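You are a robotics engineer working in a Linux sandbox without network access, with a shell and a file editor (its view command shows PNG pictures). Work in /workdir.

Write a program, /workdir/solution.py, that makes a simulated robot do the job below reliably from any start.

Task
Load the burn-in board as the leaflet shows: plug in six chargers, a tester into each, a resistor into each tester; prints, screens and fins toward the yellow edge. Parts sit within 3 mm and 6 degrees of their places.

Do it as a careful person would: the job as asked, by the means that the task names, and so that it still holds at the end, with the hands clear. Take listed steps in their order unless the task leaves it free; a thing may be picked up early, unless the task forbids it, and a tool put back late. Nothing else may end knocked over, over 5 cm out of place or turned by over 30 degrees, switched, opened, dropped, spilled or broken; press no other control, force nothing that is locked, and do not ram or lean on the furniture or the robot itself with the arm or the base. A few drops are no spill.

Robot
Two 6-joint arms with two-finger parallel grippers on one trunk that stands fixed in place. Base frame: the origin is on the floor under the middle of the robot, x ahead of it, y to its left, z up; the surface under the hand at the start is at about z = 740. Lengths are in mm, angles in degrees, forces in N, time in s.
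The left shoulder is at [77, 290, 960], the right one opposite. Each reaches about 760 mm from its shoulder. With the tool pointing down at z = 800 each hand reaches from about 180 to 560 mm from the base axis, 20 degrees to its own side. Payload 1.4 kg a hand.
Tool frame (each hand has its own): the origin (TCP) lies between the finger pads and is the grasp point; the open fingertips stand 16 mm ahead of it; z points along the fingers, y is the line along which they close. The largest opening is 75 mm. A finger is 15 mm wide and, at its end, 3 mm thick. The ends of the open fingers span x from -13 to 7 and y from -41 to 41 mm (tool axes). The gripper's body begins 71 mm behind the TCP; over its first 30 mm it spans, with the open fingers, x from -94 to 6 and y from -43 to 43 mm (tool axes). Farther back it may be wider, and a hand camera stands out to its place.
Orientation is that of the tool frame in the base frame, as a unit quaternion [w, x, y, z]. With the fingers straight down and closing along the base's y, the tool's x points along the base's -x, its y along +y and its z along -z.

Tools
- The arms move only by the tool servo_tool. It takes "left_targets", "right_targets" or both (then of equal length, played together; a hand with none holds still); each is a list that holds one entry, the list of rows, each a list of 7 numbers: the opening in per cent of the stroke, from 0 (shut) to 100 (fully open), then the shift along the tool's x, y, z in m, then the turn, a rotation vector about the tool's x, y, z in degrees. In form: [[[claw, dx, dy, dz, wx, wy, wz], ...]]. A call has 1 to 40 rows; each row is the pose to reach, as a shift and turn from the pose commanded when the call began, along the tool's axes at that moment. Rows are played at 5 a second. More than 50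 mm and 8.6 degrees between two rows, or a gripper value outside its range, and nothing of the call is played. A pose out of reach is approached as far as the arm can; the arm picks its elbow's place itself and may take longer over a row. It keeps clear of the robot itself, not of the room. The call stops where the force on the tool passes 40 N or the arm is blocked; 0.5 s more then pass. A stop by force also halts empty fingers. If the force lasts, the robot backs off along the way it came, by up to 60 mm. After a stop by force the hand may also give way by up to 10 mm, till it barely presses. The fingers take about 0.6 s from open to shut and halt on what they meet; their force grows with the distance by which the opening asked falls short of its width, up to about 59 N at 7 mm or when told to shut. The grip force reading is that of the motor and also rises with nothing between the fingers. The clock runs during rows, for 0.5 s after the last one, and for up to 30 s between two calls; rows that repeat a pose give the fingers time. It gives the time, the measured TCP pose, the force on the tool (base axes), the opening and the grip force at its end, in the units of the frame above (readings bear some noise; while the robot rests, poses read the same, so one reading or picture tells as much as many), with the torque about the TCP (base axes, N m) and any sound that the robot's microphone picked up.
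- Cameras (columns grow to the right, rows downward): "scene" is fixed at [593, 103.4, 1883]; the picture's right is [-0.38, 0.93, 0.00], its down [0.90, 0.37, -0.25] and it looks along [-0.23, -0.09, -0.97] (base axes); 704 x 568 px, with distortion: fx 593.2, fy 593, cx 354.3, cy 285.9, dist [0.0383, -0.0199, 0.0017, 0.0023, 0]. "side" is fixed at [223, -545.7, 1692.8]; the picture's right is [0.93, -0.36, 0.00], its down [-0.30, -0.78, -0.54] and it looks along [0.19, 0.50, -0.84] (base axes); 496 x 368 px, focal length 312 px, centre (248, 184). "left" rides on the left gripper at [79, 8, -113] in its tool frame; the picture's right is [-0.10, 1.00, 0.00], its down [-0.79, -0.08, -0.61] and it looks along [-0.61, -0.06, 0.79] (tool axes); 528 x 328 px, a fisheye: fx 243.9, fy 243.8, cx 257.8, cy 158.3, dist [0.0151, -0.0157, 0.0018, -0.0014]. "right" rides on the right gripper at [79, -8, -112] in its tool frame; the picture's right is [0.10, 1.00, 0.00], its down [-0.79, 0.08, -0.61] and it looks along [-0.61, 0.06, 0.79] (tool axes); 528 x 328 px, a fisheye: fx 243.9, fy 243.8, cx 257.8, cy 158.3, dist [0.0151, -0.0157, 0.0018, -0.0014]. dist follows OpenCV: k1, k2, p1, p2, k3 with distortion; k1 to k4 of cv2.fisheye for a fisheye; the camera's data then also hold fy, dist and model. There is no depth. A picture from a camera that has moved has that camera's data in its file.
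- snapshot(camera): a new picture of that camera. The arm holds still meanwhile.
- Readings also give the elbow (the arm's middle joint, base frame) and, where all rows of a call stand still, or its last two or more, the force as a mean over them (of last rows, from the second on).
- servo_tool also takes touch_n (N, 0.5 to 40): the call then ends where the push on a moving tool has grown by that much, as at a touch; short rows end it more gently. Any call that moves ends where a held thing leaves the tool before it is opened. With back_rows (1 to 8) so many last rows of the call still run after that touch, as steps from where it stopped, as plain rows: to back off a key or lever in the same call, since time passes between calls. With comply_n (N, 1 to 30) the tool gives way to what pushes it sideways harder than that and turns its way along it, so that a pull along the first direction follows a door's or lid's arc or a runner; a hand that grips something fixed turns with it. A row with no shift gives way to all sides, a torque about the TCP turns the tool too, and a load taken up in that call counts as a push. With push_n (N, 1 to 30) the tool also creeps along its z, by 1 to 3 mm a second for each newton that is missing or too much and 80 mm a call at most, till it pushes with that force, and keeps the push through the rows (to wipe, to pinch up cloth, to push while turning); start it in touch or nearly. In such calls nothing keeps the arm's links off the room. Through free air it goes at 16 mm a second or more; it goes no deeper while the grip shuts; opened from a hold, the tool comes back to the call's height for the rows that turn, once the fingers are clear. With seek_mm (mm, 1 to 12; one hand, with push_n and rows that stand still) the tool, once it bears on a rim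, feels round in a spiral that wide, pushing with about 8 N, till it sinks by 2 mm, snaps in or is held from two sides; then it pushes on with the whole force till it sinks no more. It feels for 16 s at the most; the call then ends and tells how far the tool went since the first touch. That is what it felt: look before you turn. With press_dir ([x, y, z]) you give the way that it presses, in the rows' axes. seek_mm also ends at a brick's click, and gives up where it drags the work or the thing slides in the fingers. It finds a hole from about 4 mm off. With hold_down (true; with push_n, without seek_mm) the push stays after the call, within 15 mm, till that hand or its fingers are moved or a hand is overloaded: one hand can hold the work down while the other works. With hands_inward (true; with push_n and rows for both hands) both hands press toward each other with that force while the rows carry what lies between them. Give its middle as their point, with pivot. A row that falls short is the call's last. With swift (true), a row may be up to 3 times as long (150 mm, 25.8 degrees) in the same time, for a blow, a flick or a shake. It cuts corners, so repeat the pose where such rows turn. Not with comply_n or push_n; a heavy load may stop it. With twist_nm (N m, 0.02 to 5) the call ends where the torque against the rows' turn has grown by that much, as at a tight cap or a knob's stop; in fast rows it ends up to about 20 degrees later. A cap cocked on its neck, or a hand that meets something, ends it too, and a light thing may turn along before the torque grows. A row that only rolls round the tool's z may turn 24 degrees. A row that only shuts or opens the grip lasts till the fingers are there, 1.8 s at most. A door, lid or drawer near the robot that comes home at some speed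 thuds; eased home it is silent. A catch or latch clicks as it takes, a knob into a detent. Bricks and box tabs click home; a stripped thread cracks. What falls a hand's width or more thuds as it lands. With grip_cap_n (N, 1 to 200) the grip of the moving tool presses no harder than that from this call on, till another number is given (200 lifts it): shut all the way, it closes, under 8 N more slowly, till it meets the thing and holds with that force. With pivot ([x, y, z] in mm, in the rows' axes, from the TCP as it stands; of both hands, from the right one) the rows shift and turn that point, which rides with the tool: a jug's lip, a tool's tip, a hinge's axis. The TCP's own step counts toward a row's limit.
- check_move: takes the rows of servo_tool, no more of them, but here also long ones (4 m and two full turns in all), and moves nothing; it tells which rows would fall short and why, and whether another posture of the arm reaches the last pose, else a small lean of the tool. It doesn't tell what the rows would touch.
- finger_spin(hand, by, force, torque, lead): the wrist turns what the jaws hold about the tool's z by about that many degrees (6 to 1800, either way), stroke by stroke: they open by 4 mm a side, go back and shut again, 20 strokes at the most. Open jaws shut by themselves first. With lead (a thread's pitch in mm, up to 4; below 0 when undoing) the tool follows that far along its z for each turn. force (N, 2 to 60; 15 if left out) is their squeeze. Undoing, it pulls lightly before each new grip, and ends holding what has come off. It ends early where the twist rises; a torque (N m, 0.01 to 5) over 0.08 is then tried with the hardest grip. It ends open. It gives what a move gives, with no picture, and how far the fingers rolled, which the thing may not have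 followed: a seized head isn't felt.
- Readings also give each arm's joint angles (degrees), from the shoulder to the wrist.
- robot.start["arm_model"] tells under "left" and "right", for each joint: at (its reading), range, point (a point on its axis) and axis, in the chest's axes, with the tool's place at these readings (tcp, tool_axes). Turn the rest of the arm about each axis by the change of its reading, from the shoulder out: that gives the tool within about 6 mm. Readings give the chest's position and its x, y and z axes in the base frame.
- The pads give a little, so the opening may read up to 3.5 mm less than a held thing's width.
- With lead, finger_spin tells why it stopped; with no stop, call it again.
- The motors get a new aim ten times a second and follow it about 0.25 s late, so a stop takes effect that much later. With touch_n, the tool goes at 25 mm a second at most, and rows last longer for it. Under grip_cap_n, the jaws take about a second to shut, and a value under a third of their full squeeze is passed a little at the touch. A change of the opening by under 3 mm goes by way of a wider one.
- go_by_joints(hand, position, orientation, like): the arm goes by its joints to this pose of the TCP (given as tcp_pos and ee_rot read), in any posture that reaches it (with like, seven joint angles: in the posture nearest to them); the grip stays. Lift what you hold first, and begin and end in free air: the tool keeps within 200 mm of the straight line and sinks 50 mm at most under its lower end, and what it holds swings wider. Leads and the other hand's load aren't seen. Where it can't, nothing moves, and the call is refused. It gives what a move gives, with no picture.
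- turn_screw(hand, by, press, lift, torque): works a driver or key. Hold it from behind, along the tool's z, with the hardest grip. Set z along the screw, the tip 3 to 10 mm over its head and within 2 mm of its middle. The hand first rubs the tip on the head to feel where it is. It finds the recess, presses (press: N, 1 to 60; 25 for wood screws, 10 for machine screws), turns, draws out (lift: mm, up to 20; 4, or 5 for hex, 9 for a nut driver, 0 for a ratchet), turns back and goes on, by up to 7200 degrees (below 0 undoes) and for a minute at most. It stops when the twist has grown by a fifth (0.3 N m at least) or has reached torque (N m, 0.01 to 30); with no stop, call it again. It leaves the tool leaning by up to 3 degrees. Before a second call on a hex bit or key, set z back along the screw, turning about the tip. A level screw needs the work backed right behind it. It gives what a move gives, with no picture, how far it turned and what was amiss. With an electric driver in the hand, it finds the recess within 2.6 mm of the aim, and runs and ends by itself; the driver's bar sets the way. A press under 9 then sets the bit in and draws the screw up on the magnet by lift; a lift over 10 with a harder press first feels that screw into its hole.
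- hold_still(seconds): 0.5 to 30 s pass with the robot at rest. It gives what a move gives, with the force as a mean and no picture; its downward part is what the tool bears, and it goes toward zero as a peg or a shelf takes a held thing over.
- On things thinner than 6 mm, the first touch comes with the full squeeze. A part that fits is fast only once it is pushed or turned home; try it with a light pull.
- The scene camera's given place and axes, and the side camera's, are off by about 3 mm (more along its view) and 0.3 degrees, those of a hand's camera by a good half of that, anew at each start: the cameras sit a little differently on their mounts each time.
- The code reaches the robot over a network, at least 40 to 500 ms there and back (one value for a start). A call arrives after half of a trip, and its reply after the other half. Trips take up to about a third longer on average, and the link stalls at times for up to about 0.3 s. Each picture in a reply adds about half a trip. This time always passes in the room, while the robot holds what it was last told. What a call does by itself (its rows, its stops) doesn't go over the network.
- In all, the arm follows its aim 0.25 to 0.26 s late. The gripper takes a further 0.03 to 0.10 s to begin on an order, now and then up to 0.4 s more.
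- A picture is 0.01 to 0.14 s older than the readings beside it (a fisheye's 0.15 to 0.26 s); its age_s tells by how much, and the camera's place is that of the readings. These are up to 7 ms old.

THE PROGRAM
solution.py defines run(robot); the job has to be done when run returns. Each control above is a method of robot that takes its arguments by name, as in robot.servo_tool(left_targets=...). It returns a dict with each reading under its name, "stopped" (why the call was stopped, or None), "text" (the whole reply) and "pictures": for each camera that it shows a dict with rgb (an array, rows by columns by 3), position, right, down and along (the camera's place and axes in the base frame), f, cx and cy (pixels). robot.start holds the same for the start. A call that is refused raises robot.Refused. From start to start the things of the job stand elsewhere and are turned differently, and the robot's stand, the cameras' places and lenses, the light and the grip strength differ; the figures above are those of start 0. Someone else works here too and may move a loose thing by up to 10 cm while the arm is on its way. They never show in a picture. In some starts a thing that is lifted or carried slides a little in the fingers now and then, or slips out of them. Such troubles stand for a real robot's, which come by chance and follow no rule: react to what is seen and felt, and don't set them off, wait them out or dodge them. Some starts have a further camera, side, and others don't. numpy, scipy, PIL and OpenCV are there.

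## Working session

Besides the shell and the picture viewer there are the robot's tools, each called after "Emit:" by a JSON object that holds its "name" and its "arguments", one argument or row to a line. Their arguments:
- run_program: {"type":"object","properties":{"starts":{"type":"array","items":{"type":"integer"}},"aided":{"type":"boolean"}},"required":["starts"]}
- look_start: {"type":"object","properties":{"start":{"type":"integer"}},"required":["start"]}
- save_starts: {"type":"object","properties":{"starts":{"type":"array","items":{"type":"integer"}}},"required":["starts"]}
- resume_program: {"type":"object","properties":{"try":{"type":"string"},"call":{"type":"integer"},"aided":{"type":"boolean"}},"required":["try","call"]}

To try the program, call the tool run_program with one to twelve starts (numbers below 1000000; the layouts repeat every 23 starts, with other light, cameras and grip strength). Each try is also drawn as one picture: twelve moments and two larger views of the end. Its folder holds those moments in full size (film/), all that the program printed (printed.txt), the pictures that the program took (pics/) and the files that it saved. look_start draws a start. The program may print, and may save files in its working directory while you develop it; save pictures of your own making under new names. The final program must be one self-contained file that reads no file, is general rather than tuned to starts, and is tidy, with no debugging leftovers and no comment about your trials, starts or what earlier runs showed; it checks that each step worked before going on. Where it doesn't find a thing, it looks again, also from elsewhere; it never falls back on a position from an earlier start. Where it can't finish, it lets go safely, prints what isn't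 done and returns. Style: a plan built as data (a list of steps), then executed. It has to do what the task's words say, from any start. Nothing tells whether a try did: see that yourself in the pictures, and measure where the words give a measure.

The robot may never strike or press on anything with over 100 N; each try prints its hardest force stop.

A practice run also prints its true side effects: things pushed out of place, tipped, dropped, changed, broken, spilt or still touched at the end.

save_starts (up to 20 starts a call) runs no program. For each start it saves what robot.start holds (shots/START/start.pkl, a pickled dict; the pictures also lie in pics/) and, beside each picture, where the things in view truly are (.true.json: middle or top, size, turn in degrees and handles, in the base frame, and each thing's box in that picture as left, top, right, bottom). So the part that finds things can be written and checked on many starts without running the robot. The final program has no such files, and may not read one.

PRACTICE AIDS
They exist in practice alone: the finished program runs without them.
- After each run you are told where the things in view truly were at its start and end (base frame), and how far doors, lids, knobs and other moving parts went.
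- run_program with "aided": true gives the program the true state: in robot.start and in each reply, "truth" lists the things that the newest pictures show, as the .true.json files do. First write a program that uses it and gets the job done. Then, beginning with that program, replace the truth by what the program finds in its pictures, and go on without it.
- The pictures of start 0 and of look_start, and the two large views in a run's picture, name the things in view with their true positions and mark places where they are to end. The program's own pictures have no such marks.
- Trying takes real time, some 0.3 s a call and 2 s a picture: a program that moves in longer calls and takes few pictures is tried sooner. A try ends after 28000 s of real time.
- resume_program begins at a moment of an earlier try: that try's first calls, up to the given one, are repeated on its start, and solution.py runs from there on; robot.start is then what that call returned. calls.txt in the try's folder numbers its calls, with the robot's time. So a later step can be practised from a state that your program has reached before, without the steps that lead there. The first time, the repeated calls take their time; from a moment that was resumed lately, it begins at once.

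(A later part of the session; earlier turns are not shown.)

Emit:
{"name": "run_program", "arguments": {
  "starts": [2,3,4,5,6,7,8,9,10,11,12,20]
}}

```text
start 2: the program ran to its end; ended at 1115 s after 771 calls; force stops 0; side effects: none; picture: runs/016_start2/film.png
truly, at the start (base frame, mm): new charger middle [488.0, 324.0, 780.0], turned -105.0 degrees; usb tester middle [481.0, 20.0, 771.0], turned -88.0 degrees; load resistor middle [621.0, -356.0, 771.0], turned -67.0 degrees; new charger middle [470.0, 259.0, 780.0], turned -105.0 degrees; usb tester middle [482.0, -30.0, 771.0], turned -88.0 degrees; load resistor middle [642.0, -406.0, 771.0], turned -67.0 degrees; new charger middle [452.0, 193.0, 780.0], turned -105.0 degrees; usb tester middle [484.0, -80.0, 771.0], turned -88.0 degrees; load resistor middle [664.0, -457.0, 771.0], turned -67.0 degrees; new charger middle [548.0, 308.0, 780.0], turned -105.0 degrees; usb tester middle [486.0, -130.0, 771.0], turned -88.0 degrees; load resistor middle [674.0, -333.0, 771.0], turned -67.0 degrees; new charger middle [529.0, 242.0, 780.0], turned -105.0 degrees; usb tester middle [487.0, -180.0, 771.0], turned -88.0 degrees; load resistor middle [696.0, -384.0, 771.0], turned -67.0 degrees; new charger middle [511.0, 177.0, 780.0], turned -105.0 degrees
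truly, at the end (base frame, mm): new charger middle [590.0, -205.0, 793.0], turned -90.0 degrees; usb tester middle [590.0, 145.0, 846.0], turned -90.0 degrees; load resistor middle [591.0, 145.0, 890.0], turned -90.0 degrees; new charger middle [590.0, -135.0, 793.0], turned -90.0 degrees; usb tester middle [590.0, 75.0, 845.0], turned -90.0 degrees; load resistor middle [590.0, 75.0, 889.0], turned -90.0 degrees; new charger middle [590.0, -65.0, 793.0], turned -90.0 degrees; usb tester middle [590.0, 5.0, 846.0], turned -90.0 degrees; load resistor middle [590.0, 5.0, 889.0], turned -90.0 degrees; new charger middle [590.0, 5.0, 793.0], turned -90.0 degrees; usb tester middle [590.0, -65.0, 846.0], turned -90.0 degrees; load resistor middle [591.0, -65.0, 890.0], turned -89.0 degrees; new charger middle [590.0, 145.0, 793.0], turned -90.0 degrees; usb tester middle [590.0, -135.0, 845.0], turned -91.0 degrees; load resistor middle [591.0, -135.0, 890.0], turned -91.0 degrees; new charger middle [590.0, 75.0, 793.0], turned -90.0 degrees

start 3: the program ran to its end; ended at 1012 s after 811 calls; force stops 1, the hardest at 40 N; side effects: none; picture: runs/016_start3/film.png
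truly, at the start (base frame, mm): new charger middle [422.0, 371.0, 780.0], turned -88.0 degrees; usb tester middle [459.0, 78.0, 771.0], turned -82.0 degrees; load resistor middle [637.0, -309.0, 771.0], turned -105.0 degrees; new charger middle [424.0, 303.0, 780.0], turned -88.0 degrees; usb tester middle [466.0, 28.0, 771.0], turned -82.0 degrees; load resistor middle [623.0, -362.0, 771.0], turned -105.0 degrees; new charger middle [426.0, 235.0, 780.0], turned -88.0 degrees; usb tester middle [473.0, -21.0, 771.0], turned -82.0 degrees; load resistor middle [609.0, -416.0, 771.0], turned -105.0 degrees; new charger middle [484.0, 373.0, 780.0], turned -88.0 degrees; usb tester middle [480.0, -71.0, 771.0], turned -82.0 degrees; load resistor middle [693.0, -324.0, 771.0], turned -105.0 degrees; new charger middle [486.0, 305.0, 780.0], turned -88.0 degrees; usb tester middle [487.0, -120.0, 771.0], turned -82.0 degrees; load resistor middle [679.0, -377.0, 771.0], turned -105.0 degrees; new charger middle [488.0, 237.0, 780.0], turned -88.0 degrees
truly, at the end (base frame, mm): new charger middle [590.0, -205.0, 793.0], turned -90.0 degrees; usb tester middle [590.0, 146.0, 846.0], turned -90.0 degrees; load resistor middle [591.0, 147.0, 890.0], turned -90.0 degrees; new charger middle [590.0, -135.0, 793.0], turned -90.0 degrees; usb tester middle [590.0, 75.0, 845.0], turned -90.0 degrees; load resistor middle [590.0, 75.0, 890.0], turned -90.0 degrees; new charger middle [590.0, -65.0, 793.0], turned -90.0 degrees; usb tester middle [590.0, 5.0, 846.0], turned -90.0 degrees; load resistor middle [591.0, 5.0, 890.0], turned -90.0 degrees; new charger middle [590.0, 5.0, 793.0], turned -90.0 degrees; usb tester middle [590.0, -65.0, 845.0], turned -90.0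 degrees; load resistor middle [594.0, -205.0, 890.0], turned -89.0 degrees; new charger middle [590.0, 145.0, 793.0], turned -90.0 degrees; usb tester middle [590.0, -135.0, 845.0], turned -90.0 degrees; load resistor middle [590.0, -65.0, 890.0], turned -89.0 degrees; new charger middle [590.0, 75.0, 793.0], turned -90.0 degrees

start 4: the program crashed; ended at 1280 s after 1082 calls; force stops 1, the hardest at 40 N; side effects: burn load2 is still touched; picture: runs/016_start4/film.png
truly, at the start (base frame, mm): new charger middle [615.0, 374.0, 780.0], turned -127.0 degrees; usb tester middle [475.0, 86.0, 771.0], turned -96.0 degrees; load resistor middle [401.0, -313.0, 771.0], turned -95.0 degrees; new charger middle [574.0, 320.0, 780.0], turned -127.0 degrees; usb tester middle [469.0, 36.0, 771.0], turned -96.0 degrees; load resistor middle [396.0, -368.0, 771.0], turned -95.0 degrees; new charger middle [534.0, 265.0, 780.0], turned -127.0 degrees; usb tester middle [464.0, -14.0, 771.0], turned -96.0 degrees; load resistor middle [390.0, -423.0, 771.0], turned -95.0 degrees; new charger middle [665.0, 337.0, 780.0], turned -127.0 degrees; usb tester middle [458.0, -63.0, 771.0], turned -96.0 degrees; load resistor middle [458.0, -319.0, 771.0], turned -95.0 degrees; new charger middle [624.0, 282.0, 780.0], turned -127.0 degrees; usb tester middle [453.0, -113.0, 771.0], turned -96.0 degrees; load resistor middle [453.0, -373.0, 771.0], turned -95.0 degrees; new charger middle [583.0, 228.0, 780.0], turned -127.0 degrees
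truly, at the end (base frame, mm): new charger middle [590.0, -255.0, 793.0], turned -90.0 degrees; usb tester middle [590.0, 95.0, 845.0], turned -91.0 degrees; load resistor middle [590.0, 95.0, 890.0], turned -91.0 degrees; new charger middle [590.0, -185.0, 793.0], turned -90.0 degrees; usb tester middle [587.0, 20.0, 848.0], turned -88.0 degrees; load resistor middle [395.0, -368.0, 771.0], turned -95.0 degrees; new charger middle [590.0, -115.0, 793.0], turned -90.0 degrees; usb tester middle [590.0, -45.0, 845.0], turned -89.0 degrees; load resistor middle [587.0, 14.0, 897.0], turned -88.0 degrees; new charger middle [590.0, -45.0, 793.0], turned -90.0 degrees; usb tester middle [590.0, -115.0, 846.0], turned -89.0 degrees; load resistor middle [458.0, -318.0, 771.0], turned -95.0 degrees; new charger middle [590.0, 95.0, 793.0], turned -90.0 degrees; usb tester middle [590.0, -185.0, 846.0], turned -89.0 degrees; load resistor middle [453.0, -373.0, 771.0], turned -95.0 degrees; new charger middle [590.0, 25.0, 793.0], turned -90.0 degrees
.1  0.1 -0. ] [0.2 0.  0.8 0.9 0.9 1.  1.  1.  0.4 0.8 0.8 0.  0.  0.8]
    load 0.71 [ 0.2 -0.1 -0.1  0.6 -0.1 -0.4]
#1069 hover [ 3.4 -0.3 -3.   0.8  0.5  0.3] F [-0.2  0.1  0. ] w 29.0 
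#1070 near [ 1.7 -3.3 -1.9 -0.4  0.3 -0.3] F [8.2 6.  4.1] w 29.0 
    pulse r [0.2 1.1] [3.58 4.89] [-0.02  0.04]
    pulse r [0.22 1.07] [3.62 4.85] [0.   0.03]
    pulse r [0.22 1.03] [3.62 4.81] [ 0.01 -0.05]
    pulse r [0.21 1.09] [3.6  4.87] [-0.04  0.05]
    pulse r [0.25 1.04] [3.67 4.81] [-0.01  0.05]
    pulse r [0.25 0.99] [3.67 4.76] [ 0.03 -0.05]
    pulse r [0.22 1.05] [3.62 4.82] [-0.01 -0.02]
    pulse r [0.23 1.07] [3.63 4.85] [-0.11 -0.09]
  #1079 look r board w 0 share 0.75 [ 0.3  0.1 -0.9 -0.   0.2  0. ] [0.5 0.  0.7 0.9 0.9 0.9 1.  1.  0.2 0.9 0.8 1.  0.  0.8]
  #1079 look r board w 1 share 0.75 [ 0.3  0.1 -0.9 -0.   0.2  0. ] [0.5 0.  0.7 0.9 0.9 0.9 1.  1.  0.2 0.9 0.8 1.  0.  0.8]
    load 0.74 [ 0.2 -0.1 -0.1  0.7 -0.1 -0.3]
#1079 hover [ 1.6 -2.8 -2.2  0.4  0.9  0.2] F [-0.4 -0.2  0.3] w 29.0 
  #1081 look r board w 0 share 0.73 [-0.2  0.2  1.  -0.  -0.1  0.2] [0.  0.  0.8 0.9 0.9 0.9 1.  0.9 0.2 0.8 0.8 0.  0.  0.8]
  #1081 look r board w 1 share 0.73 [-0.2  0.2  1.  -0.  -0.1  0.2] [0.  0.  0.8 0.9 0.9 0.9 1.  0.9 0.2 0.8 0.8 0.  0.  0.8]
  #1081 look r board w 3 share 0.73 [-0.2  0.2  1.  -0.  -0.1  0.2] [0.  0.  0.8 0.9 0.9 0.9 1.  0.9 0.2 0.8 0.8 0.  0.  0.8]
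  #1081 look r board w 6 share 0.73 [-0.2  0.2  1.  -0.  -0.1  0.2] [0.  0.  0.8 0.9 0.9 0.9 1.  0.9 0.2 0.8 0.8 0.  0.  0.8]
    load 0.69 [ 0.2 -0.1 -0.2  0.6 -0.3 -0.3]
#1081 landed [ 4.1 -2.6 -2.6  0.7 -0.1  0. ] F [1.3 1.7 8.7] w 29.0 
AGAIN
TROUBLE ('resistor', 1) Trouble('the resistor does not enter')
Traceback (most recent call last):
  File "solution.py", line 1133, in run
    main(Spy(robot))
    ~~~~^^^^^^^^^^^^
  File "solution.py", line 1150, in main
    work(job,PLAN)
    ~~~~^^^^^^^^^^
  File "solution.py", line 1139, in work
    try: job.load(*s)
         ~~~~~~~~^^^^
  File "solution.py", line 1063, in load
    self.plug(arm, *place, place == ('board', socket))
    ~~~~~~~~~^^^^^^^^^^^^^^^^^^^^^^^^^^^^^^^^^^^^^^^^^
  File "solution.py", line 1032, in plug
    raise Trouble(f'the {part.kind} does not enter')
<run_path>.Trouble: the resistor does not enter

start 5: the program ran to its end; ended at 1111 s after 841 calls; force stops 0; side effects: none; picture: runs/016_start5/film.png
truly, at the start (base frame, mm): new charger middle [458.0, 341.0, 780.0], turned -101.0 degrees; usb tester middle [478.0, 51.0, 771.0], turned -99.0 degrees; load resistor middle [532.0, -350.0, 771.0], turned -57.0 degrees; new charger middle [445.0, 275.0, 780.0], turned -101.0 degrees; usb tester middle [470.0, 2.0, 771.0], turned -99.0 degrees; load resistor middle [561.0, -397.0, 771.0], turned -57.0 degrees; new charger middle [433.0, 208.0, 780.0], turned -101.0 degrees; usb tester middle [462.0, -47.0, 771.0], turned -99.0 degrees; load resistor middle [591.0, -443.0, 771.0], turned -57.0 degrees; new charger middle [519.0, 330.0, 780.0], turned -101.0 degrees; usb tester middle [454.0, -97.0, 771.0], turned -99.0 degrees; load resistor middle [581.0,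 -319.0, 771.0], turned -57.0 degrees; new charger middle [506.0, 263.0, 780.0], turned -101.0 degrees; usb tester middle [446.0, -146.0, 771.0], turned -99.0 degrees; load resistor middle [610.0, -366.0, 771.0], turned -57.0 degrees; new charger middle [494.0, 196.0, 780.0], turned -101.0 degrees
truly, at the end (base frame, mm): new charger middle [590.0, -205.0, 793.0], turned -90.0 degrees; usb tester middle [590.0, 145.0, 845.0], turned -89.0 degrees; load resistor middle [591.0, 145.0, 890.0], turned -90.0 degrees; new charger middle [590.0, -135.0, 793.0], turned -90.0 degrees; usb tester middle [590.0, 75.0, 845.0], turned -90.0 degrees; load resistor middle [590.0, 75.0, 889.0], turned -91.0 degrees; new charger middle [590.0, -65.0, 793.0], turned -90.0 degrees; usb tester middle [591.0, 5.0, 846.0], turned -90.0 degrees; load resistor middle [592.0, 5.0, 890.0], turned -90.0 degrees; new charger middle [590.0, 75.0, 792.0], turned -90.0 degrees; usb tester middle [590.0, -65.0, 846.0], turned -90.0 degrees; load resistor middle [591.0, -65.0, 890.0], turned -90.0 degrees; new charger middle [590.0, 145.0, 793.0], turned -90.0 degrees; usb tester middle [590.0, -135.0, 846.0], turned -90.0 degrees; load resistor middle [590.0, -135.0, 889.0], turned -89.0 degrees; new charger middle [590.0, 5.0, 793.0], turned -90.0 degrees

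start 6: the program ran to its end; ended at 1206 s after 817 calls; force stops 0; side effects: none; picture: runs/016_start6/film.png
truly, at the start (base frame, mm): new charger middle [530.0, 395.0, 780.0], turned -61.0 degrees; usb tester middle [460.0, 60.0, 771.0], turned -80.0 degrees; load resistor middle [396.0, -258.0, 771.0], turned -97.0 degrees; new charger middle [563.0, 336.0, 780.0], turned -61.0 degrees; usb tester middle [468.0, 11.0, 771.0], turned -80.0 degrees; load resistor middle [389.0, -312.0, 771.0], turned -97.0 degrees; new charger middle [596.0, 276.0, 780.0], turned -61.0 degrees; usb tester middle [477.0, -39.0, 771.0], turned -80.0 degrees; load resistor middle [381.0, -367.0, 771.0], turned -97.0 degrees; new charger middle [584.0, 425.0, 780.0], turned -61.0 degrees; usb tester middle [486.0, -88.0, 771.0], turned -80.0 degrees; load resistor middle [453.0, -265.0, 771.0], turned -97.0 degrees; new charger middle [617.0, 366.0, 780.0], turned -61.0 degrees; usb tester middle [494.0, -137.0, 771.0], turned -80.0 degrees; load resistor middle [446.0, -320.0, 771.0], turned -97.0 degrees; new charger middle [650.0, 307.0, 780.0], turned -61.0 degrees
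truly, at the end (base frame, mm): new charger middle [590.0, -205.0, 793.0], turned -90.0 degrees; usb tester middle [591.0, 145.0, 846.0], turned -90.0 degrees; load resistor middle [592.0, 145.0, 890.0], turned -90.0 degrees; new charger middle [590.0, -135.0, 793.0], turned -90.0 degrees; usb tester middle [590.0, 75.0, 845.0], turned -89.0 degrees; load resistor middle [590.0, 75.0, 889.0], turned -90.0 degrees; new charger middle [590.0, -65.0, 793.0], turned -90.0 degrees; usb tester middle [590.0, 5.0, 846.0], turned -89.0 degrees; load resistor middle [589.0, 5.0, 890.0], turned -90.0 degrees; new charger middle [590.0, 5.0, 793.0], turned -90.0 degrees; usb tester middle [590.0, -65.0, 845.0], turned -91.0 degrees; load resistor middle [590.0, -65.0, 889.0], turned -90.0 degrees; new charger middle [590.0, 145.0, 793.0], turned -90.0 degrees; usb tester middle [590.0, -135.0, 845.0], turned -90.0 degrees; load resistor middle [590.0, -135.0, 889.0], turned -90.0 degrees; new charger middle [590.0, 75.0, 793.0], turned -90.0 degrees

start 7: the program ran to its end; ended at 1016 s after 795 calls; force stops 1, the hardest at 40 N; side effects: none; picture: runs/016_start7/film.png
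truly, at the start (base frame, mm): new charger middle [565.0, 410.0, 780.0], turned -96.0 degrees; usb tester middle [484.0, 134.0, 771.0], turned -84.0 degrees; load resistor middle [377.0, -256.0, 771.0], turned -58.0 degrees; new charger middle [557.0, 343.0, 780.0], turned -96.0 degrees; usb tester middle [489.0, 84.0, 771.0], turned -84.0 degrees; load resistor middle [407.0, -303.0, 771.0], turned -58.0 degrees; new charger middle [550.0, 275.0, 780.0], turned -96.0 degrees; usb tester middle [495.0, 35.0, 771.0], turned -84.0 degrees; load resistor middle [436.0, -349.0, 771.0], turned -58.0 degrees; new charger middle [626.0, 403.0, 780.0], turned -96.0 degrees; usb tester middle [500.0, -15.0, 771.0], turned -84.0 degrees; load resistor middle [426.0, -225.0, 771.0], turned -58.0 degrees; new charger middle [619.0, 336.0, 780.0], turned -96.0 degrees; usb tester middle [505.0, -65.0, 771.0], turned -84.0 degrees; load resistor middle [456.0, -272.0, 771.0], turned -58.0 degrees; new charger middle [611.0, 268.0, 780.0], turned -96.0 degrees
truly, at the end (base frame, mm): new charger middle [590.0, -205.0, 793.0], turned -90.0 degrees; usb tester middle [590.0, 145.0, 846.0], turned -91.0 degrees; load resistor middle [590.0, 145.0, 889.0], turned -91.0 degrees; new charger middle [590.0, -135.0, 793.0], turned -90.0 degrees; usb tester middle [590.0, 75.0, 845.0], turned -89.0 degrees; load resistor middle [590.0, 75.0, 889.0], turned -89.0 degrees; new charger middle [590.0, -65.0, 793.0], turned -90.0 degrees; usb tester middle [590.0, 5.0, 845.0], turned -90.0 degrees; load resistor middle [591.0, 5.0, 890.0], turned -90.0 degrees; new charger middle [590.0, 5.0, 793.0], turned -90.0 degrees; usb tester middle [590.0, -65.0, 846.0], turned -89.0 degrees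; load resistor middle [591.0, -65.0, 889.0], turned -89.0 degrees; new charger middle [590.0, 75.0, 793.0], turned -90.0 degrees; usb tester middle [590.0, -135.0, 846.0], turned -90.0 degrees; load resistor middle [591.0, -135.0, 889.0], turned -90.0 degrees; new charger middle [590.0, 145.0, 793.0], turned -90.0 degrees

start 8: the program crashed; ended at 1158 s after 759 calls; force stops 0; side effects: burn load3 is still touched; picture: runs/016_start8/film.png
truly, at the start (base frame, mm): new charger middle [594.0, 452.0, 780.0], turned -113.0 degrees; usb tester middle [476.0, 168.0, 771.0], turned -85.0 degrees; load resistor middle [426.0, -321.0, 771.0], turned -86.0 degrees; new charger middle [568.0, 390.0, 780.0], turned -113.0 degrees; usb tester middle [481.0, 118.0, 771.0], turned -85.0 degrees; load resistor middle [430.0, -376.0, 771.0], turned -86.0 degrees; new charger middle [541.0, 327.0, 780.0], turned -113.0 degrees; usb tester middle [485.0, 68.0, 771.0], turned -85.0 degrees; load resistor middle [434.0, -430.0, 771.0], turned -86.0 degrees; new charger middle [651.0, 428.0, 780.0], turned -113.0 degrees; usb tester middle [489.0, 19.0, 771.0], turned -85.0 degrees; load resistor middle [484.0, -317.0, 771.0], turned -86.0 degrees; new charger middle [625.0, 366.0, 780.0], turned -113.0 degrees; usb tester middle [493.0, -31.0, 771.0], turned -85.0 degrees; load resistor middle [487.0, -371.0, 771.0], turned -86.0 degrees; new charger middle [598.0, 303.0, 780.0], turned -113.0 degrees
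truly, at the end (base frame, mm): new charger middle [590.0, -205.0, 793.0], turned -90.0 degrees; usb tester middle [590.0, 145.0, 846.0], turned -90.0 degrees; load resistor middle [590.0, 145.0, 889.0], turned -90.0 degrees; new charger middle [590.0, -135.0, 793.0], turned -90.0 degrees; usb tester middle [590.0, 75.0, 846.0], turned -89.0 degrees; load resistor middle [590.0, 75.0, 889.0], turned -90.0 degrees; new charger middle [590.0, -65.0, 793.0], turned -90.0 degrees; usb tester middle [590.0, 5.0, 846.0], turned -90.0 degrees; load resistor middle [591.0, 5.0, 890.0], turned -89.0 degrees; new charger middle [590.0, 145.0, 793.0], turned -90.0 degrees; usb tester middle [590.0, -65.0, 846.0], turned -89.0 degrees; load resistor middle [243.0, -450.0, 962.0], turned -92.0 degrees; new charger middle [590.0, 5.0, 793.0], turned -90.0 degrees; usb tester middle [590.0, -135.0, 846.0], turned -90.0 degrees; load resistor middle [487.0, -371.0, 771.0], turned -86.0 degrees; new charger middle [590.0, 75.0, 793.0], turned -90.0 degrees
22625
found testers [480.  48.   4.] 0.15979284
found resistors [ 456. -364.    4.] 0.24549021
  #747 look r board w 0 share 0.92 [-0.3  0.6 -0.8 -0.1 -0.1 -0.1] [1.  0.9 1.  1.  0.9 1.  0.9 0.9 1.  0.9 0.9 0.9 0.9 0.9 0.9 0.8]
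    load 0.91 [ 0.2  0.  -0.1  0.1  0.1 -0.1]
  #749 look r board w 0 share 0.08 [ 4.5  2.4 -1.2  1.7 -2.4  1.5] [0.3 0.3 0.1 0.1 0.1 0.  0.1 0.  0.  0.  0.1 0.1 0.  0.1 0.  0. ]
  #749 look r board w 1 share 0.92 [-31.4   7.5 -21.6  -1.9  -4.8   1.3] [1.  1.  0.9 1.  0.9 1.  0.9 0.9 1.  1.  1.  0.9 0.9 0.7 0.8 0.8]
  #749 look r board w 3 share 0.92 [-31.4   7.5 -21.6  -1.9  -4.7   1.3] [1.  1.  0.9 1.  0.9 1.  0.9 0.9 1.  1.  1.  0.9 0.9 0.7 0.8 0.8]
  #749 look r board w 6 share 0.92 [-31.3   7.5 -21.6  -1.9  -4.8   1.3] [1.  1.  0.9 1.  0.9 1.  0.9 0.9 1.  1.  1.  0.9 0.9 0.7 0.8 0.8]
LOST board
found chargers [596. 384. -24.] 0.11276407
found testers [480.  48.   4.] 0.1594515
found resistors [ 456. -364.    4.] 0.24480857
  #754 look r board w 0 share 0.92 [ 0.2  0.5 -0.5 -0.1 -0.1  0. ] [1.  0.9 1.  1.  0.9 1.  0.9 0.9 1.  0.9 1.  0.9 0.9 0.8 0.9 0.8]
    load 0.90 [ 0.3 -0.  -0.1  0.1  0.3 -0.1]
  #756 look r board w 0 share 0.10 [1.3 1.2 0.3 1.1 0.4 1.3] [0.3 0.2 0.2 0.1 0.2 0.1 0.1 0.1 0.  0.  0.  0.  0.1 0.1 0.  0.1]
  #756 look r board w 1 share 0.92 [-29.7   6.5 -21.   -1.9  -4.9   1.2] [1.  0.9 0.9 1.  0.9 1.  0.9 0.9 1.  1.  0.9 1.  0.9 0.7 0.8 0.8]
  #756 look r board w 3 share 0.92 [-29.7   6.5 -21.   -1.9  -4.9   1.2] [1.  0.9 0.9 1.  0.9 1.  0.9 0.9 1.  1.  0.9 1.  0.9 0.7 0.8 0.8]
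  #756 look r board w 6 share 0.92 [-29.7   6.5 -21.   -1.9  -4.9   1.2] [1.  0.9 0.9 1.  0.9 1.  0.9 0.9 1.  1.  0.9 1.  0.9 0.7 0.8 0.8]
LOST board
found chargers [596. 384. -23.] 0.1123653
found testers [480.  48.   4.] 0.15966094
found resistors [ 456. -364.    4.] 0.24759015
TROUBLE ('resistor', 3) Trouble('too many attempts')
Traceback (most recent call last):
  File "solution.py", line 1133, in run
    main(Spy(robot))
    ~~~~^^^^^^^^^^^^
  File "solution.py", line 1150, in main
    work(job,PLAN)
    ~~~~^^^^^^^^^^
  File "solution.py", line 1139, in work
    try: job.load(*s)
         ~~~~~~~~^^^^
  File "solution.py", line 1071, in load
    raise Trouble('too many attempts')
<run_path>.Trouble: too many attempts

start 9: the program crashed; ended at 1368 s after 1038 calls; force stops 0; side effects: burn load1 is still touched; picture: runs/016_start9/film.png
truly, at the start (base frame, mm): new charger middle [445.0, 388.0, 780.0], turned -117.0 degrees; usb tester middle [495.0, 59.0, 771.0], turned -88.0 degrees; load resistor middle [416.0, -283.0, 771.0], turned -83.0 degrees; new charger middle [414.0, 328.0, 780.0], turned -117.0 degrees; usb tester middle [497.0, 9.0, 771.0], turned -88.0 degrees; load resistor middle [423.0, -337.0, 771.0], turned -83.0 degrees; new charger middle [383.0, 268.0, 780.0], turned -117.0 degrees; usb tester middle [498.0, -41.0, 771.0], turned -88.0 degrees; load resistor middle [430.0, -392.0, 771.0], turned -83.0 degrees; new charger middle [500.0, 360.0, 780.0], turned -117.0 degrees; usb tester middle [500.0, -91.0, 771.0], turned -88.0 degrees; load resistor middle [474.0, -276.0, 771.0], turned -83.0 degrees; new charger middle [469.0, 300.0, 780.0], turned -117.0 degrees; usb tester middle [501.0, -141.0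, 771.0], turned -88.0 degrees; load resistor middle [481.0, -330.0, 771.0], turned -83.0 degrees; new charger middle [438.0, 239.0, 780.0], turned -117.0 degrees
truly, at the end (base frame, mm): new charger middle [590.0, -205.0, 793.0], turned -90.0 degrees; usb tester middle [590.0, 145.0, 845.0], turned -91.0 degrees; load resistor middle [591.0, 145.0, 890.0], turned -91.0 degrees; new charger middle [590.0, -135.0, 793.0], turned -90.0 degrees; usb tester middle [590.0, 75.0, 846.0], turned -90.0 degrees; load resistor middle [505.0, 51.0, 787.0], turned -87.0 degrees; new charger middle [590.0, -65.0, 793.0], turned -90.0 degrees; usb tester middle [590.0, 5.0, 846.0], turned -90.0 degrees; load resistor middle [430.0, -392.0, 771.0], turned -83.0 degrees; new charger middle [590.0, 5.0, 793.0], turned -90.0 degrees; usb tester middle [590.0, -64.0, 846.0], turned -90.0 degrees; load resistor middle [474.0, -276.0, 771.0], turned -83.0 degrees; new charger middle [590.0, 145.0, 793.0], turned -90.0 degrees; usb tester middle [590.0, -135.0, 845.0], turned -90.0 degrees; load resistor middle [481.0, -330.0, 771.0], turned -83.0 degrees; new charger middle [590.0, 75.0, 793.0], turned -90.0 degrees
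 -8.6  1.1] w 28.9 
#1016 near [ 7.7 -2.3  0.2  0.3  0.5 -0.4] F [-0.7  0.5  2.1] w 28.9 
    pulse r [1.47 2.  ] [5.21 5.9 ] [0.65 0.07]
    pulse r [0.77 1.98] [4.47 5.87] [0.19 0.34]
    pulse r [0.55 1.62] [4.16 5.48] [0.59 0.49]
    pulse r [-0.    1.13] [0.   4.92] [-0.19 -0.  ]
    pulse r [0.12 1.13] [3.41 4.92] [0.   0.05]
    pulse r [0.1  1.07] [3.4  4.85] [-0.04  0.01]
    pulse r [0.14 1.06] [3.46 4.84] [-0.08 -0.07]
    pulse r [0.2  1.13] [3.59 4.92] [ 0.   -0.03]
  #1025 look r testers w 0 share 0.99 [ 0.1  0.  -0.2 -0.  -0.   0.1] [1.]
    load 0.80 [ 0.4 -0.1  0.1 -0.1 -1.4 -0. ]
#1025 hover [ 2.6 -2.6 -0.6  6.   8.1  1.8] F [-4.6 -2.6  1.6] w 28.9 
#1026 near [ 8.  -3.5 -0.5  0.3  0.8 -0.5] F [-0.3 -0.2  3.4] w 28.9 
    pulse r [1.43 2.  ] [5.26 5.9 ] [0.64 0.23]
    pulse r [0.73 2.  ] [4.43 5.9 ] [-0.08  0.04]
    pulse r [0.79 2.  ] [4.5 5.9] [0.02 0.33]
    pulse r [0.74 1.73] [4.43 5.61] [1.09 0.7 ]
    pulse r [-0.37  1.03] [-1.97  4.81] [-0.27 -0.28]
    pulse r [-0.12  1.31] [-1.57  5.13] [-0.83 -0.12]
    pulse r [0.71 1.42] [4.32 5.26] [0.92 0.07]
    pulse r [-0.22  1.36] [-1.62  5.18] [-0.13 -0.03]
  #1035 look r testers w 0 share 0.98 [-0.2  0.  -0.1 -0.1  0.  -0. ] [1.]
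    load 0.74 [ 0.3 -0.1  0.1  0.  -1.2 -0.1]
#1035 hover [ 2.6 -4.1  4.3  6.7  9.4  2. ] F [-9.8 -8.5  0.6] w 28.9 
  #1037 look r testers w 0 share 0.99 [-0.6 -0.4 -0.7  0.1 -0.2  0. ] [1.]
slid? 0.81 0.79 [ 0.67 -0.15 -0.35 -0.38 -2.8  -0.2 ]
slid? 0.81 0.8 [ 0.66 -0.1  -0.32 -0.38 -2.8  -0.34]
    load 0.81 [ 0.4 -0.1  0.1 -0.1 -1.5 -0.1]
#1037 landed [ 5.  -3.6 -0.7  6.7  9.2  2. ] F [-9.1 -6.   9.9] w 28.9 
AGAIN
TROUBLE ('resistor', 1) Trouble('the resistor does not enter')
Traceback (most recent call last):
  File "solution.py", line 1133, in run
    main(Spy(robot))
    ~~~~^^^^^^^^^^^^
  File "solution.py", line 1150, in main
    work(job,PLAN)
    ~~~~^^^^^^^^^^
  File "solution.py", line 1139, in work
    try: job.load(*s)
         ~~~~~~~~^^^^
  File "solution.py", line 1063, in load
    self.plug(arm, *place, place == ('board', socket))
    ~~~~~~~~~^^^^^^^^^^^^^^^^^^^^^^^^^^^^^^^^^^^^^^^^^
  File "solution.py", line 1032, in plug
    raise Trouble(f'the {part.kind} does not enter')
<run_path>.Trouble: the resistor does not enter

start 10: the program ran to its end; ended at 1317 s after 786 calls; force stops 0; side effects: none; picture: runs/016_start10/film.png
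truly, at the start (base frame, mm): new charger middle [582.0, 452.0, 780.0], turned -113.0 degrees; usb tester middle [462.0, 124.0, 771.0], turned -90.0 degrees; load resistor middle [518.0, -327.0, 771.0], turned -82.0 degrees; new charger middle [555.0, 389.0, 780.0], turned -113.0 degrees; usb tester middle [461.0, 74.0, 771.0], turned -90.0 degrees; load resistor middle [526.0, -382.0, 771.0], turned -82.0 degrees; new charger middle [528.0, 327.0, 780.0], turned -113.0 degrees; usb tester middle [461.0, 24.0, 771.0], turned -90.0 degrees; load resistor middle [534.0, -436.0, 771.0], turned -82.0 degrees; new charger middle [639.0, 428.0, 780.0], turned -113.0 degrees; usb tester middle [461.0, -26.0, 771.0], turned -90.0 degrees; load resistor middle [576.0, -319.0, 771.0], turned -82.0 degrees; new charger middle [612.0, 365.0, 780.0], turned -113.0 degrees; usb tester middle [461.0, -76.0, 771.0], turned -90.0 degrees; load resistor middle [583.0, -373.0, 771.0], turned -82.0 degrees; new charger middle [585.0, 302.0, 780.0], turned -113.0 degrees
truly, at the end (base frame, mm): new charger middle [590.0, -205.0, 793.0], turned -90.0 degrees; usb tester middle [591.0, 146.0, 846.0], turned -90.0 degrees; load resistor middle [592.0, 146.0, 890.0], turned -90.0 degrees; new charger middle [590.0, -135.0, 793.0], turned -90.0 degrees; usb tester middle [590.0, 75.0, 846.0], turned -89.0 degrees; load resistor middle [591.0, 75.0, 889.0], turned -89.0 degrees; new charger middle [590.0, -65.0, 793.0], turned -90.0 degrees; usb tester middle [590.0, 5.0, 846.0], turned -89.0 degrees; load resistor middle [590.0, 5.0, 889.0], turned -90.0 degrees; new charger middle [590.0, 5.0, 793.0], turned -90.0 degrees; usb tester middle [590.0, -65.0, 845.0], turned -90.0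 degrees; load resistor middle [590.0, -65.0, 889.0], turned -89.0 degrees; new charger middle [590.0, 145.0, 793.0], turned -90.0 degrees; usb tester middle [590.0, -135.0, 846.0], turned -90.0 degrees; load resistor middle [591.0, -136.0, 890.0], turned -89.0 degrees; new charger middle [590.0, 75.0, 793.0], turned -90.0 degrees

start 11: the program ran to its end; ended at 968 s after 751 calls; force stops 1, the hardest at 40 N; side effects: none; picture: runs/016_start11/film.png
truly, at the start (base frame, mm): new charger middle [430.0, 390.0, 780.0], turned -107.0 degrees; usb tester middle [460.0, 128.0, 771.0], turned -87.0 degrees; load resistor middle [450.0, -236.0, 771.0], turned -55.0 degrees; new charger middle [410.0, 325.0, 780.0], turned -107.0 degrees; usb tester middle [463.0, 78.0, 771.0], turned -87.0 degrees; load resistor middle [482.0, -281.0, 771.0], turned -55.0 degrees; new charger middle [389.0, 260.0, 780.0], turned -107.0 degrees; usb tester middle [466.0, 28.0, 771.0], turned -87.0 degrees; load resistor middle [514.0, -326.0, 771.0], turned -55.0 degrees; new charger middle [489.0, 371.0, 780.0], turned -107.0 degrees; usb tester middle [469.0, -22.0, 771.0], turned -87.0 degrees; load resistor middle [498.0, -202.0, 771.0], turned -55.0 degrees; new charger middle [469.0, 307.0, 780.0], turned -107.0 degrees; usb tester middle [472.0, -71.0, 771.0], turned -87.0 degrees; load resistor middle [529.0, -247.0, 771.0], turned -55.0 degrees; new charger middle [449.0, 242.0, 780.0], turned -107.0 degrees
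truly, at the end (base frame, mm): new charger middle [590.0, -155.0, 793.0], turned -90.0 degrees; usb tester middle [590.0, 195.0, 845.0], turned -90.0 degrees; load resistor middle [591.0, 195.0, 890.0], turned -90.0 degrees; new charger middle [590.0, -85.0, 793.0], turned -90.0 degrees; usb tester middle [590.0, 125.0, 845.0], turned -91.0 degrees; load resistor middle [591.0, 125.0, 890.0], turned -91.0 degrees; new charger middle [590.0, -15.0, 793.0], turned -90.0 degrees; usb tester middle [590.0, 55.0, 846.0], turned -90.0 degrees; load resistor middle [591.0, 55.0, 890.0], turned -91.0 degrees; new charger middle [590.0, 125.0, 793.0], turned -90.0 degrees; usb tester middle [590.0, -15.0, 846.0], turned -90.0 degrees; load resistor middle [590.0, -15.0, 890.0], turned -89.0 degrees; new charger middle [590.0, 55.0, 793.0], turned -90.0 degrees; usb tester middle [590.0, -85.0, 845.0], turned -90.0 degrees; load resistor middle [590.0, -85.0, 889.0], turned -89.0 degrees; new charger middle [590.0, 195.0, 793.0], turned -90.0 degrees

start 12: the program ran to its end; ended at 1210 s after 769 calls; force stops 1, the hardest at 40 N; side effects: none; picture: runs/016_start12/film.png
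truly, at the start (base frame, mm): new charger middle [605.0, 412.0, 780.0], turned -87.0 degrees; usb tester middle [502.0, 170.0, 771.0], turned -100.0 degrees; load resistor middle [473.0, -286.0, 771.0], turned -115.0 degrees; new charger middle [608.0, 344.0, 780.0], turned -87.0 degrees; usb tester middle [493.0, 121.0, 771.0], turned -100.0 degrees; load resistor middle [450.0, -336.0, 771.0], turned -115.0 degrees; new charger middle [611.0, 276.0, 780.0], turned -87.0 degrees; usb tester middle [485.0, 71.0, 771.0], turned -100.0 degrees; load resistor middle [427.0, -386.0, 771.0], turned -115.0 degrees; new charger middle [667.0, 415.0, 780.0], turned -87.0 degrees; usb tester middle [477.0, 22.0, 771.0], turned -100.0 degrees; load resistor middle [526.0, -310.0, 771.0], turned -115.0 degrees; new charger middle [670.0, 347.0, 780.0], turned -87.0 degrees; usb tester middle [468.0, -27.0, 771.0], turned -100.0 degrees; load resistor middle [503.0, -360.0, 771.0], turned -115.0 degrees; new charger middle [673.0, 279.0, 780.0], turned -87.0 degrees
truly, at the end (base frame, mm): new charger middle [590.0, -205.0, 793.0], turned -90.0 degrees; usb tester middle [591.0, 145.0, 846.0], turned -90.0 degrees; load resistor middle [592.0, 145.0, 890.0], turned -90.0 degrees; new charger middle [590.0, -135.0, 793.0], turned -90.0 degrees; usb tester middle [590.0, 75.0, 846.0], turned -90.0 degrees; load resistor middle [591.0, 75.0, 890.0], turned -90.0 degrees; new charger middle [590.0, -65.0, 793.0], turned -90.0 degrees; usb tester middle [590.0, 5.0, 846.0], turned -91.0 degrees; load resistor middle [591.0, 5.0, 890.0], turned -91.0 degrees; new charger middle [590.0, 5.0, 793.0], turned -90.0 degrees; usb tester middle [590.0, -65.0, 845.0], turned -89.0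 degrees; load resistor middle [590.0, -65.0, 890.0], turned -89.0 degrees; new charger middle [590.0, 145.0, 793.0], turned -90.0 degrees; usb tester middle [590.0, -135.0, 846.0], turned -90.0 degrees; load resistor middle [591.0, -135.0, 889.0], turned -90.0 degrees; new charger middle [590.0, 75.0, 793.0], turned -90.0 degrees

start 20: the program ran to its end; ended at 992 s after 806 calls; force stops 0; side effects: none; picture: runs/016_start20/film.png
truly, at the start (base frame, mm): new charger middle [440.0, 383.0, 780.0], turned -54.0 degrees; usb tester middle [554.0, 140.0, 771.0], turned -111.0 degrees; load resistor middle [508.0, -238.0, 771.0], turned -88.0 degrees; new charger middle [480.0, 328.0, 780.0], turned -54.0 degrees; usb tester middle [536.0, 94.0, 771.0], turned -111.0 degrees; load resistor middle [510.0, -293.0, 771.0], turned -88.0 degrees; new charger middle [521.0, 273.0, 780.0], turned -54.0 degrees; usb tester middle [519.0, 47.0, 771.0], turned -111.0 degrees; load resistor middle [511.0, -348.0, 771.0], turned -88.0 degrees; new charger middle [490.0, 419.0, 780.0], turned -54.0 degrees; usb tester middle [501.0, 0.0, 771.0], turned -111.0 degrees; load resistor middle [566.0, -236.0, 771.0], turned -88.0 degrees; new charger middle [530.0, 365.0, 780.0], turned -54.0 degrees; usb tester middle [484.0, -47.0, 771.0], turned -111.0 degrees; load resistor middle [568.0, -291.0, 771.0], turned -88.0 degrees; new charger middle [571.0, 310.0, 780.0], turned -54.0 degrees
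truly, at the end (base frame, mm): new charger middle [640.0, -155.0, 793.0], turned -90.0 degrees; usb tester middle [640.0, 195.0, 845.0], turned -90.0 degrees; load resistor middle [640.0, 195.0, 889.0], turned -91.0 degrees; new charger middle [640.0, -85.0, 793.0], turned -90.0 degrees; usb tester middle [640.0, 125.0, 846.0], turned -90.0 degrees; load resistor middle [641.0, 125.0, 890.0], turned -90.0 degrees; new charger middle [640.0, -15.0, 793.0], turned -90.0 degrees; usb tester middle [640.0, 55.0, 846.0], turned -90.0 degrees; load resistor middle [641.0, 55.0, 890.0], turned -90.0 degrees; new charger middle [640.0, 55.0, 793.0], turned -90.0 degrees; usb tester middle [640.0, -15.0, 846.0], turned -89.0 degrees; load resistor middle [640.0, -15.0, 890.0], turned -89.0 degrees; new charger middle [640.0, 195.0, 792.0], turned -90.0 degrees; usb tester middle [640.0, -85.0, 845.0], turned -89.0 degrees; load resistor middle [640.0, -85.0, 889.0], turned -89.0 degrees; new charger middle [640.0, 125.0, 793.0], turned -90.0 degrees
```

```bash
cd /workdir; cat > dev/an.sh <<'E'
for d in /workdir/runs/$1_start*; do echo "== $(basename $d)"; awk '/^STEP/{s=$2 $3} /^ *#[0-9]+/{n=$1} /STOP|LOST|AGAIN|DROPPED|TROUBLE|NO SNAP|HEARD|surprise|ALL DONE|Error|not done/{t=$0; sub(/stopped in row/,"",t); sub(/; the commanded.*/,"",t); sub(/ *$/,"",t); printf "%s%s %s | ", (s!=ls?"\n  " s " ":""), n, substr(t,1,70); ls=s}' $d/printed.txt | cut -c1-${2:-420}; echo; done
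E
sh dev/an.sh 016
```

```text
== 016_start10

  ('charger',5) #90 STOP  4 (right hand): the arm was blocked | 
  ('charger',4) #161 STOP  4 (right hand): the arm was blocked | #162 STOP  7 (right hand): the arm was blocked | 
  ('charger',3) #207 STOP  4 (left hand): the arm was blocked | #208 STOP  7 (left hand): the arm was blocked | 
  ('charger',2) #240 STOP  4 (left hand): the arm was blocked | 
  ('charger',0) #321 STOP  5 (left hand): the arm was blocked | 
  ('tester',0) #327 STOP  5 (left hand): the held thing left the tool | 
  ('tester',2) #419 STOP  4 (left hand): the arm was blocked | 
  ('resistor',5) #785 ALL DONE 1403 | 

== 016_start11

  ('charger',4) #130 STOP  4 (right hand): the arm was blocked | 
  ('charger',3) #165 STOP  4 (left hand): the arm was blocked | #166 STOP  6 (left hand): the arm was blocked | 
  ('charger',2) #194 STOP  4 (left hand): the arm was blocked | #195 STOP  7 (left hand): the arm was blocked | 
  ('charger',1) #231 STOP  4 (left hand): the force on the tool passed its limit at 40 N (t | 
  ('tester',3) #389 STOP  4 (right hand): the arm was blocked | 
  ('resistor',2) #640 STOP  4 (right hand): the arm was blocked | 
  ('resistor',3) #681 STOP  4 (right hand): the arm was blocked | 
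  ('resistor',5) #750 ALL DONE 1249 | 

== 016_start12

  ('charger',5) #78 STOP  4 (right hand): the arm was blocked | #79 STOP  7 (right hand): the force on the tool passed its limit at 40 N ( | 
  ('charger',4) #143 STOP  4 (right hand): the arm was blocked | #144 STOP  6 (right hand): the arm was blocked | 
  ('charger',3) #180 STOP  4 (left hand): the arm was blocked | 
  ('charger',2) #216 STOP  4 (left hand): the arm was blocked | #217 STOP  6 (left hand): the arm was blocked | 
  ('charger',1) #248 STOP  4 (left hand): the arm was blocked | 
  ('resistor',2) #631 STOP time: 994.6 | 
  ('resistor',5) #768 ALL DONE 1334 | 

== 016_start2

  ('charger',5) #88 STOP  4 (right hand): the arm was blocked | 
  ('charger',4) #159 STOP  4 (right hand): the arm was blocked | 
  ('charger',3) #191 STOP  4 (left hand): the arm was blocked | 
  ('charger',1) #260 STOP  4 (left hand): the arm was blocked | 
  ('tester',2) #380 STOP  4 (left hand): the arm was blocked | 
  ('resistor',5) #763 STOP  4 (right hand): the arm was blocked | #769 ALL DONE 1282 | 

== 016_start20

  ('charger',5) #87 STOP  4 (right hand): the arm was blocked | #88 STOP  7 (right hand): the arm was blocked | #89 STOP  7 (right hand): the arm was blocked | 
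  ('charger',4) #158 STOP  4 (right hand): the arm was blocked | #159 STOP  7 (right hand): the arm was blocked | 
  ('charger',3) #206 STOP  4 (left hand): the arm was blocked | #207 STOP  7 (left hand): the arm was blocked | 
  ('charger',2) #245 STOP  4 (left hand): the arm was blocked | #246 STOP  6 (left hand): the arm was blocked | 
  ('charger',1) #274 STOP  4 (left hand): the arm was blocked | #275 STOP  6 (left hand): the arm was blocked | 
  ('charger',0) #302 STOP  4 (left hand): the arm was blocked | 
  ('tester',0) #332 STOP  4 (left hand): the arm was blocked | 
  ('tester',2) #393 STOP  4 (left hand): the arm was blocked | #394 STOP  6 (left hand): the arm was blocked | 
  ('tester',3) #426 STOP  4 (right hand): the arm was blocked | 
  ('tester',4) #460 STOP  4 (right hand): the arm was blocked | 
  ('tester',5) #491 STOP  4 (right hand): the arm was blocked | 
  ('resistor',1) #622 STOP  4 (left hand): the arm was blocked | 
  ('resistor',2) #696 STOP  4 (left hand): the arm was blocked | #697 STOP  6 (left hand): the arm was blocked | 
  ('resistor',3) #732 STOP  4 (right hand): the arm was blocked | 
  ('resistor',5) #798 STOP  4 (right hand): the arm was blocked | #804 ALL DONE 1188 | 

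== 016_start3

  ('charger',5) #80 STOP  4 (right hand): the arm was blocked | #81 STOP  6 (right hand): the arm was blocked | 
  ('charger',4) #146 STOP  4 (right hand): the arm was blocked | 
  ('charger',3) #176 STOP  4 (left hand): the arm was blocked | 
  ('charger',2) #205 STOP  4 (left hand): the arm was blocked | #206 STOP  6 (left hand): the arm was blocked | 
  ('charger',0) #264 STOP  4 (left hand): the force on the tool passed its limit at 40 N (t | 
  ('resistor',2) #634 STOP  4 (right hand): the arm was blocked | 
  ('resistor',5) #738 STOP  4 (right hand): the arm was blocked | #741 AGAIN | #763 AGAIN | #809 ALL DONE 1316 | 

== 016_start4

  ('charger',5) #94 STOP  4 (right hand): the arm was blocked | #95 STOP  6 (right hand): the arm was blocked | 
  ('charger',4) #167 STOP  4 (right hand): the arm was blocked | #168 STOP  6 (right hand): the arm was blocked | 
  ('charger',3) #244 STOP  4 (right hand): the arm was blocked | #245 STOP  6 (right hand): the arm was blocked | 
  ('charger',2) #285 STOP  4 (left hand): the arm was blocked | 
  ('charger',0) #351 STOP  4 (left hand): the force on the tool passed its limit at 40 N (t | 
  ('resistor',0) #581 STOP time: 675.6 | 
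  ('resistor',1) #651 STOP time: 754.6 | #655 STOP time: 756.9 | #657 STOP time: 758.2 | #659 STOP time: 759.5 | #661 STOP time: 760.9 | #663 STOP time: 762.3 | #665 STOP time: 763.7 | #697 surprise 71 | #719 AGAIN | #731 STOP time: 862.6 | #772 AGAIN | #825 AGAIN | #878 AGAIN | #931 AGAIN | #984 AGAIN | #1028 AGAIN | #1081 AGAIN | #1081 TROUBLE ('resistor', 1) Trouble('the resistor does not enter') | 

== 016_start5

  ('charger',5) #115 STOP  4 (right hand): the arm was blocked | 
  ('charger',4) #176 STOP  4 (right hand): the arm was blocked | 
  ('charger',3) #212 STOP  4 (left hand): the arm was blocked | #213 STOP  7 (left hand): the arm was blocked | 
  ('charger',2) #253 STOP  4 (left hand): the arm was blocked | 
  ('resistor',2) #737 STOP  4 (right hand): the arm was blocked | 
  ('resistor',5) #840 ALL DONE 1324 | 

== 016_start6

  ('charger',5) #90 STOP  4 (right hand): the arm was blocked | #91 STOP  6 (right hand): the arm was blocked | 
  ('charger',4) #160 STOP  4 (right hand): the arm was blocked | #161 STOP  6 (right hand): the arm was blocked | 
  ('charger',3) #196 STOP  4 (left hand): the arm was blocked | 
  ('charger',2) #231 STOP  4 (left hand): the arm was blocked | 
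  ('charger',1) #263 STOP  4 (left hand): the arm was blocked | 
  ('resistor',1) #559 STOP time: 827.1 | #572 STOP time: 845.7 | 
  ('resistor',2) #676 AGAIN | 
  ('resistor',5) #816 ALL DONE 1287 | 

== 016_start7

  ('charger',5) #85 STOP  4 (right hand): the arm was blocked | #86 STOP  6 (right hand): the arm was blocked | 
  ('charger',4) #159 STOP  4 (right hand): the arm was blocked | #160 STOP  7 (right hand): the arm was blocked | 
  ('charger',3) #195 STOP  4 (left hand): the arm was blocked | 
  ('charger',2) #237 STOP  4 (left hand): the arm was blocked | 
  ('charger',0) #302 STOP  4 (left hand): the force on the tool passed its limit at 40 N (t | 
  ('resistor',5) #794 ALL DONE 1183 | 

== 016_start8

  ('charger',5) #91 STOP  4 (right hand): the arm was blocked | #92 STOP  6 (right hand): the arm was blocked | #95 AGAIN | #111 STOP  4 (right hand): the arm was blocked | #112 STOP  6 (right hand): the arm was blocked | 
  ('charger',4) #193 STOP  4 (right hand): the arm was blocked | #194 STOP  7 (right hand): the arm was blocked | 
  ('charger',3) #236 STOP  4 (left hand): the arm was blocked | 
  ('charger',2) #266 STOP  4 (left hand): the arm was blocked | #267 STOP  6 (left hand): the arm was blocked | 
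  ('charger',0) #324 STOP  4 (left hand): the arm was blocked | 
  ('resistor',2) #697 STOP  4 (right hand): the arm was blocked | 
  ('resistor',3) #721 LOST board | #728 LOST board | #735 LOST board | #742 LOST board | #749 LOST board | #756 LOST board | #756 TROUBLE ('resistor', 3) Trouble('too many attempts') | 

== 016_start9

  ('charger',4) #163 STOP  4 (right hand): the arm was blocked | 
  ('charger',2) #263 STOP  4 (left hand): the arm was blocked | 
  ('charger',0) #326 STOP  4 (left hand): the arm was blocked | 
  ('tester',2) #423 STOP  4 (right hand): the arm was blocked | 
  ('resistor',1) #600 STOP time: 785.8 | #604 STOP time: 787.9 | #606 STOP time: 789.2 | #608 STOP time: 790.4 | #610 STOP time: 791.6 | #612 STOP time: 792.9 | #666 AGAIN | #719 AGAIN | #772 AGAIN | #825 AGAIN | #878 AGAIN | #931 AGAIN | #984 AGAIN | #1037 AGAIN | #1037 TROUBLE ('resistor', 1) Trouble('the resistor does not enter') | 
```

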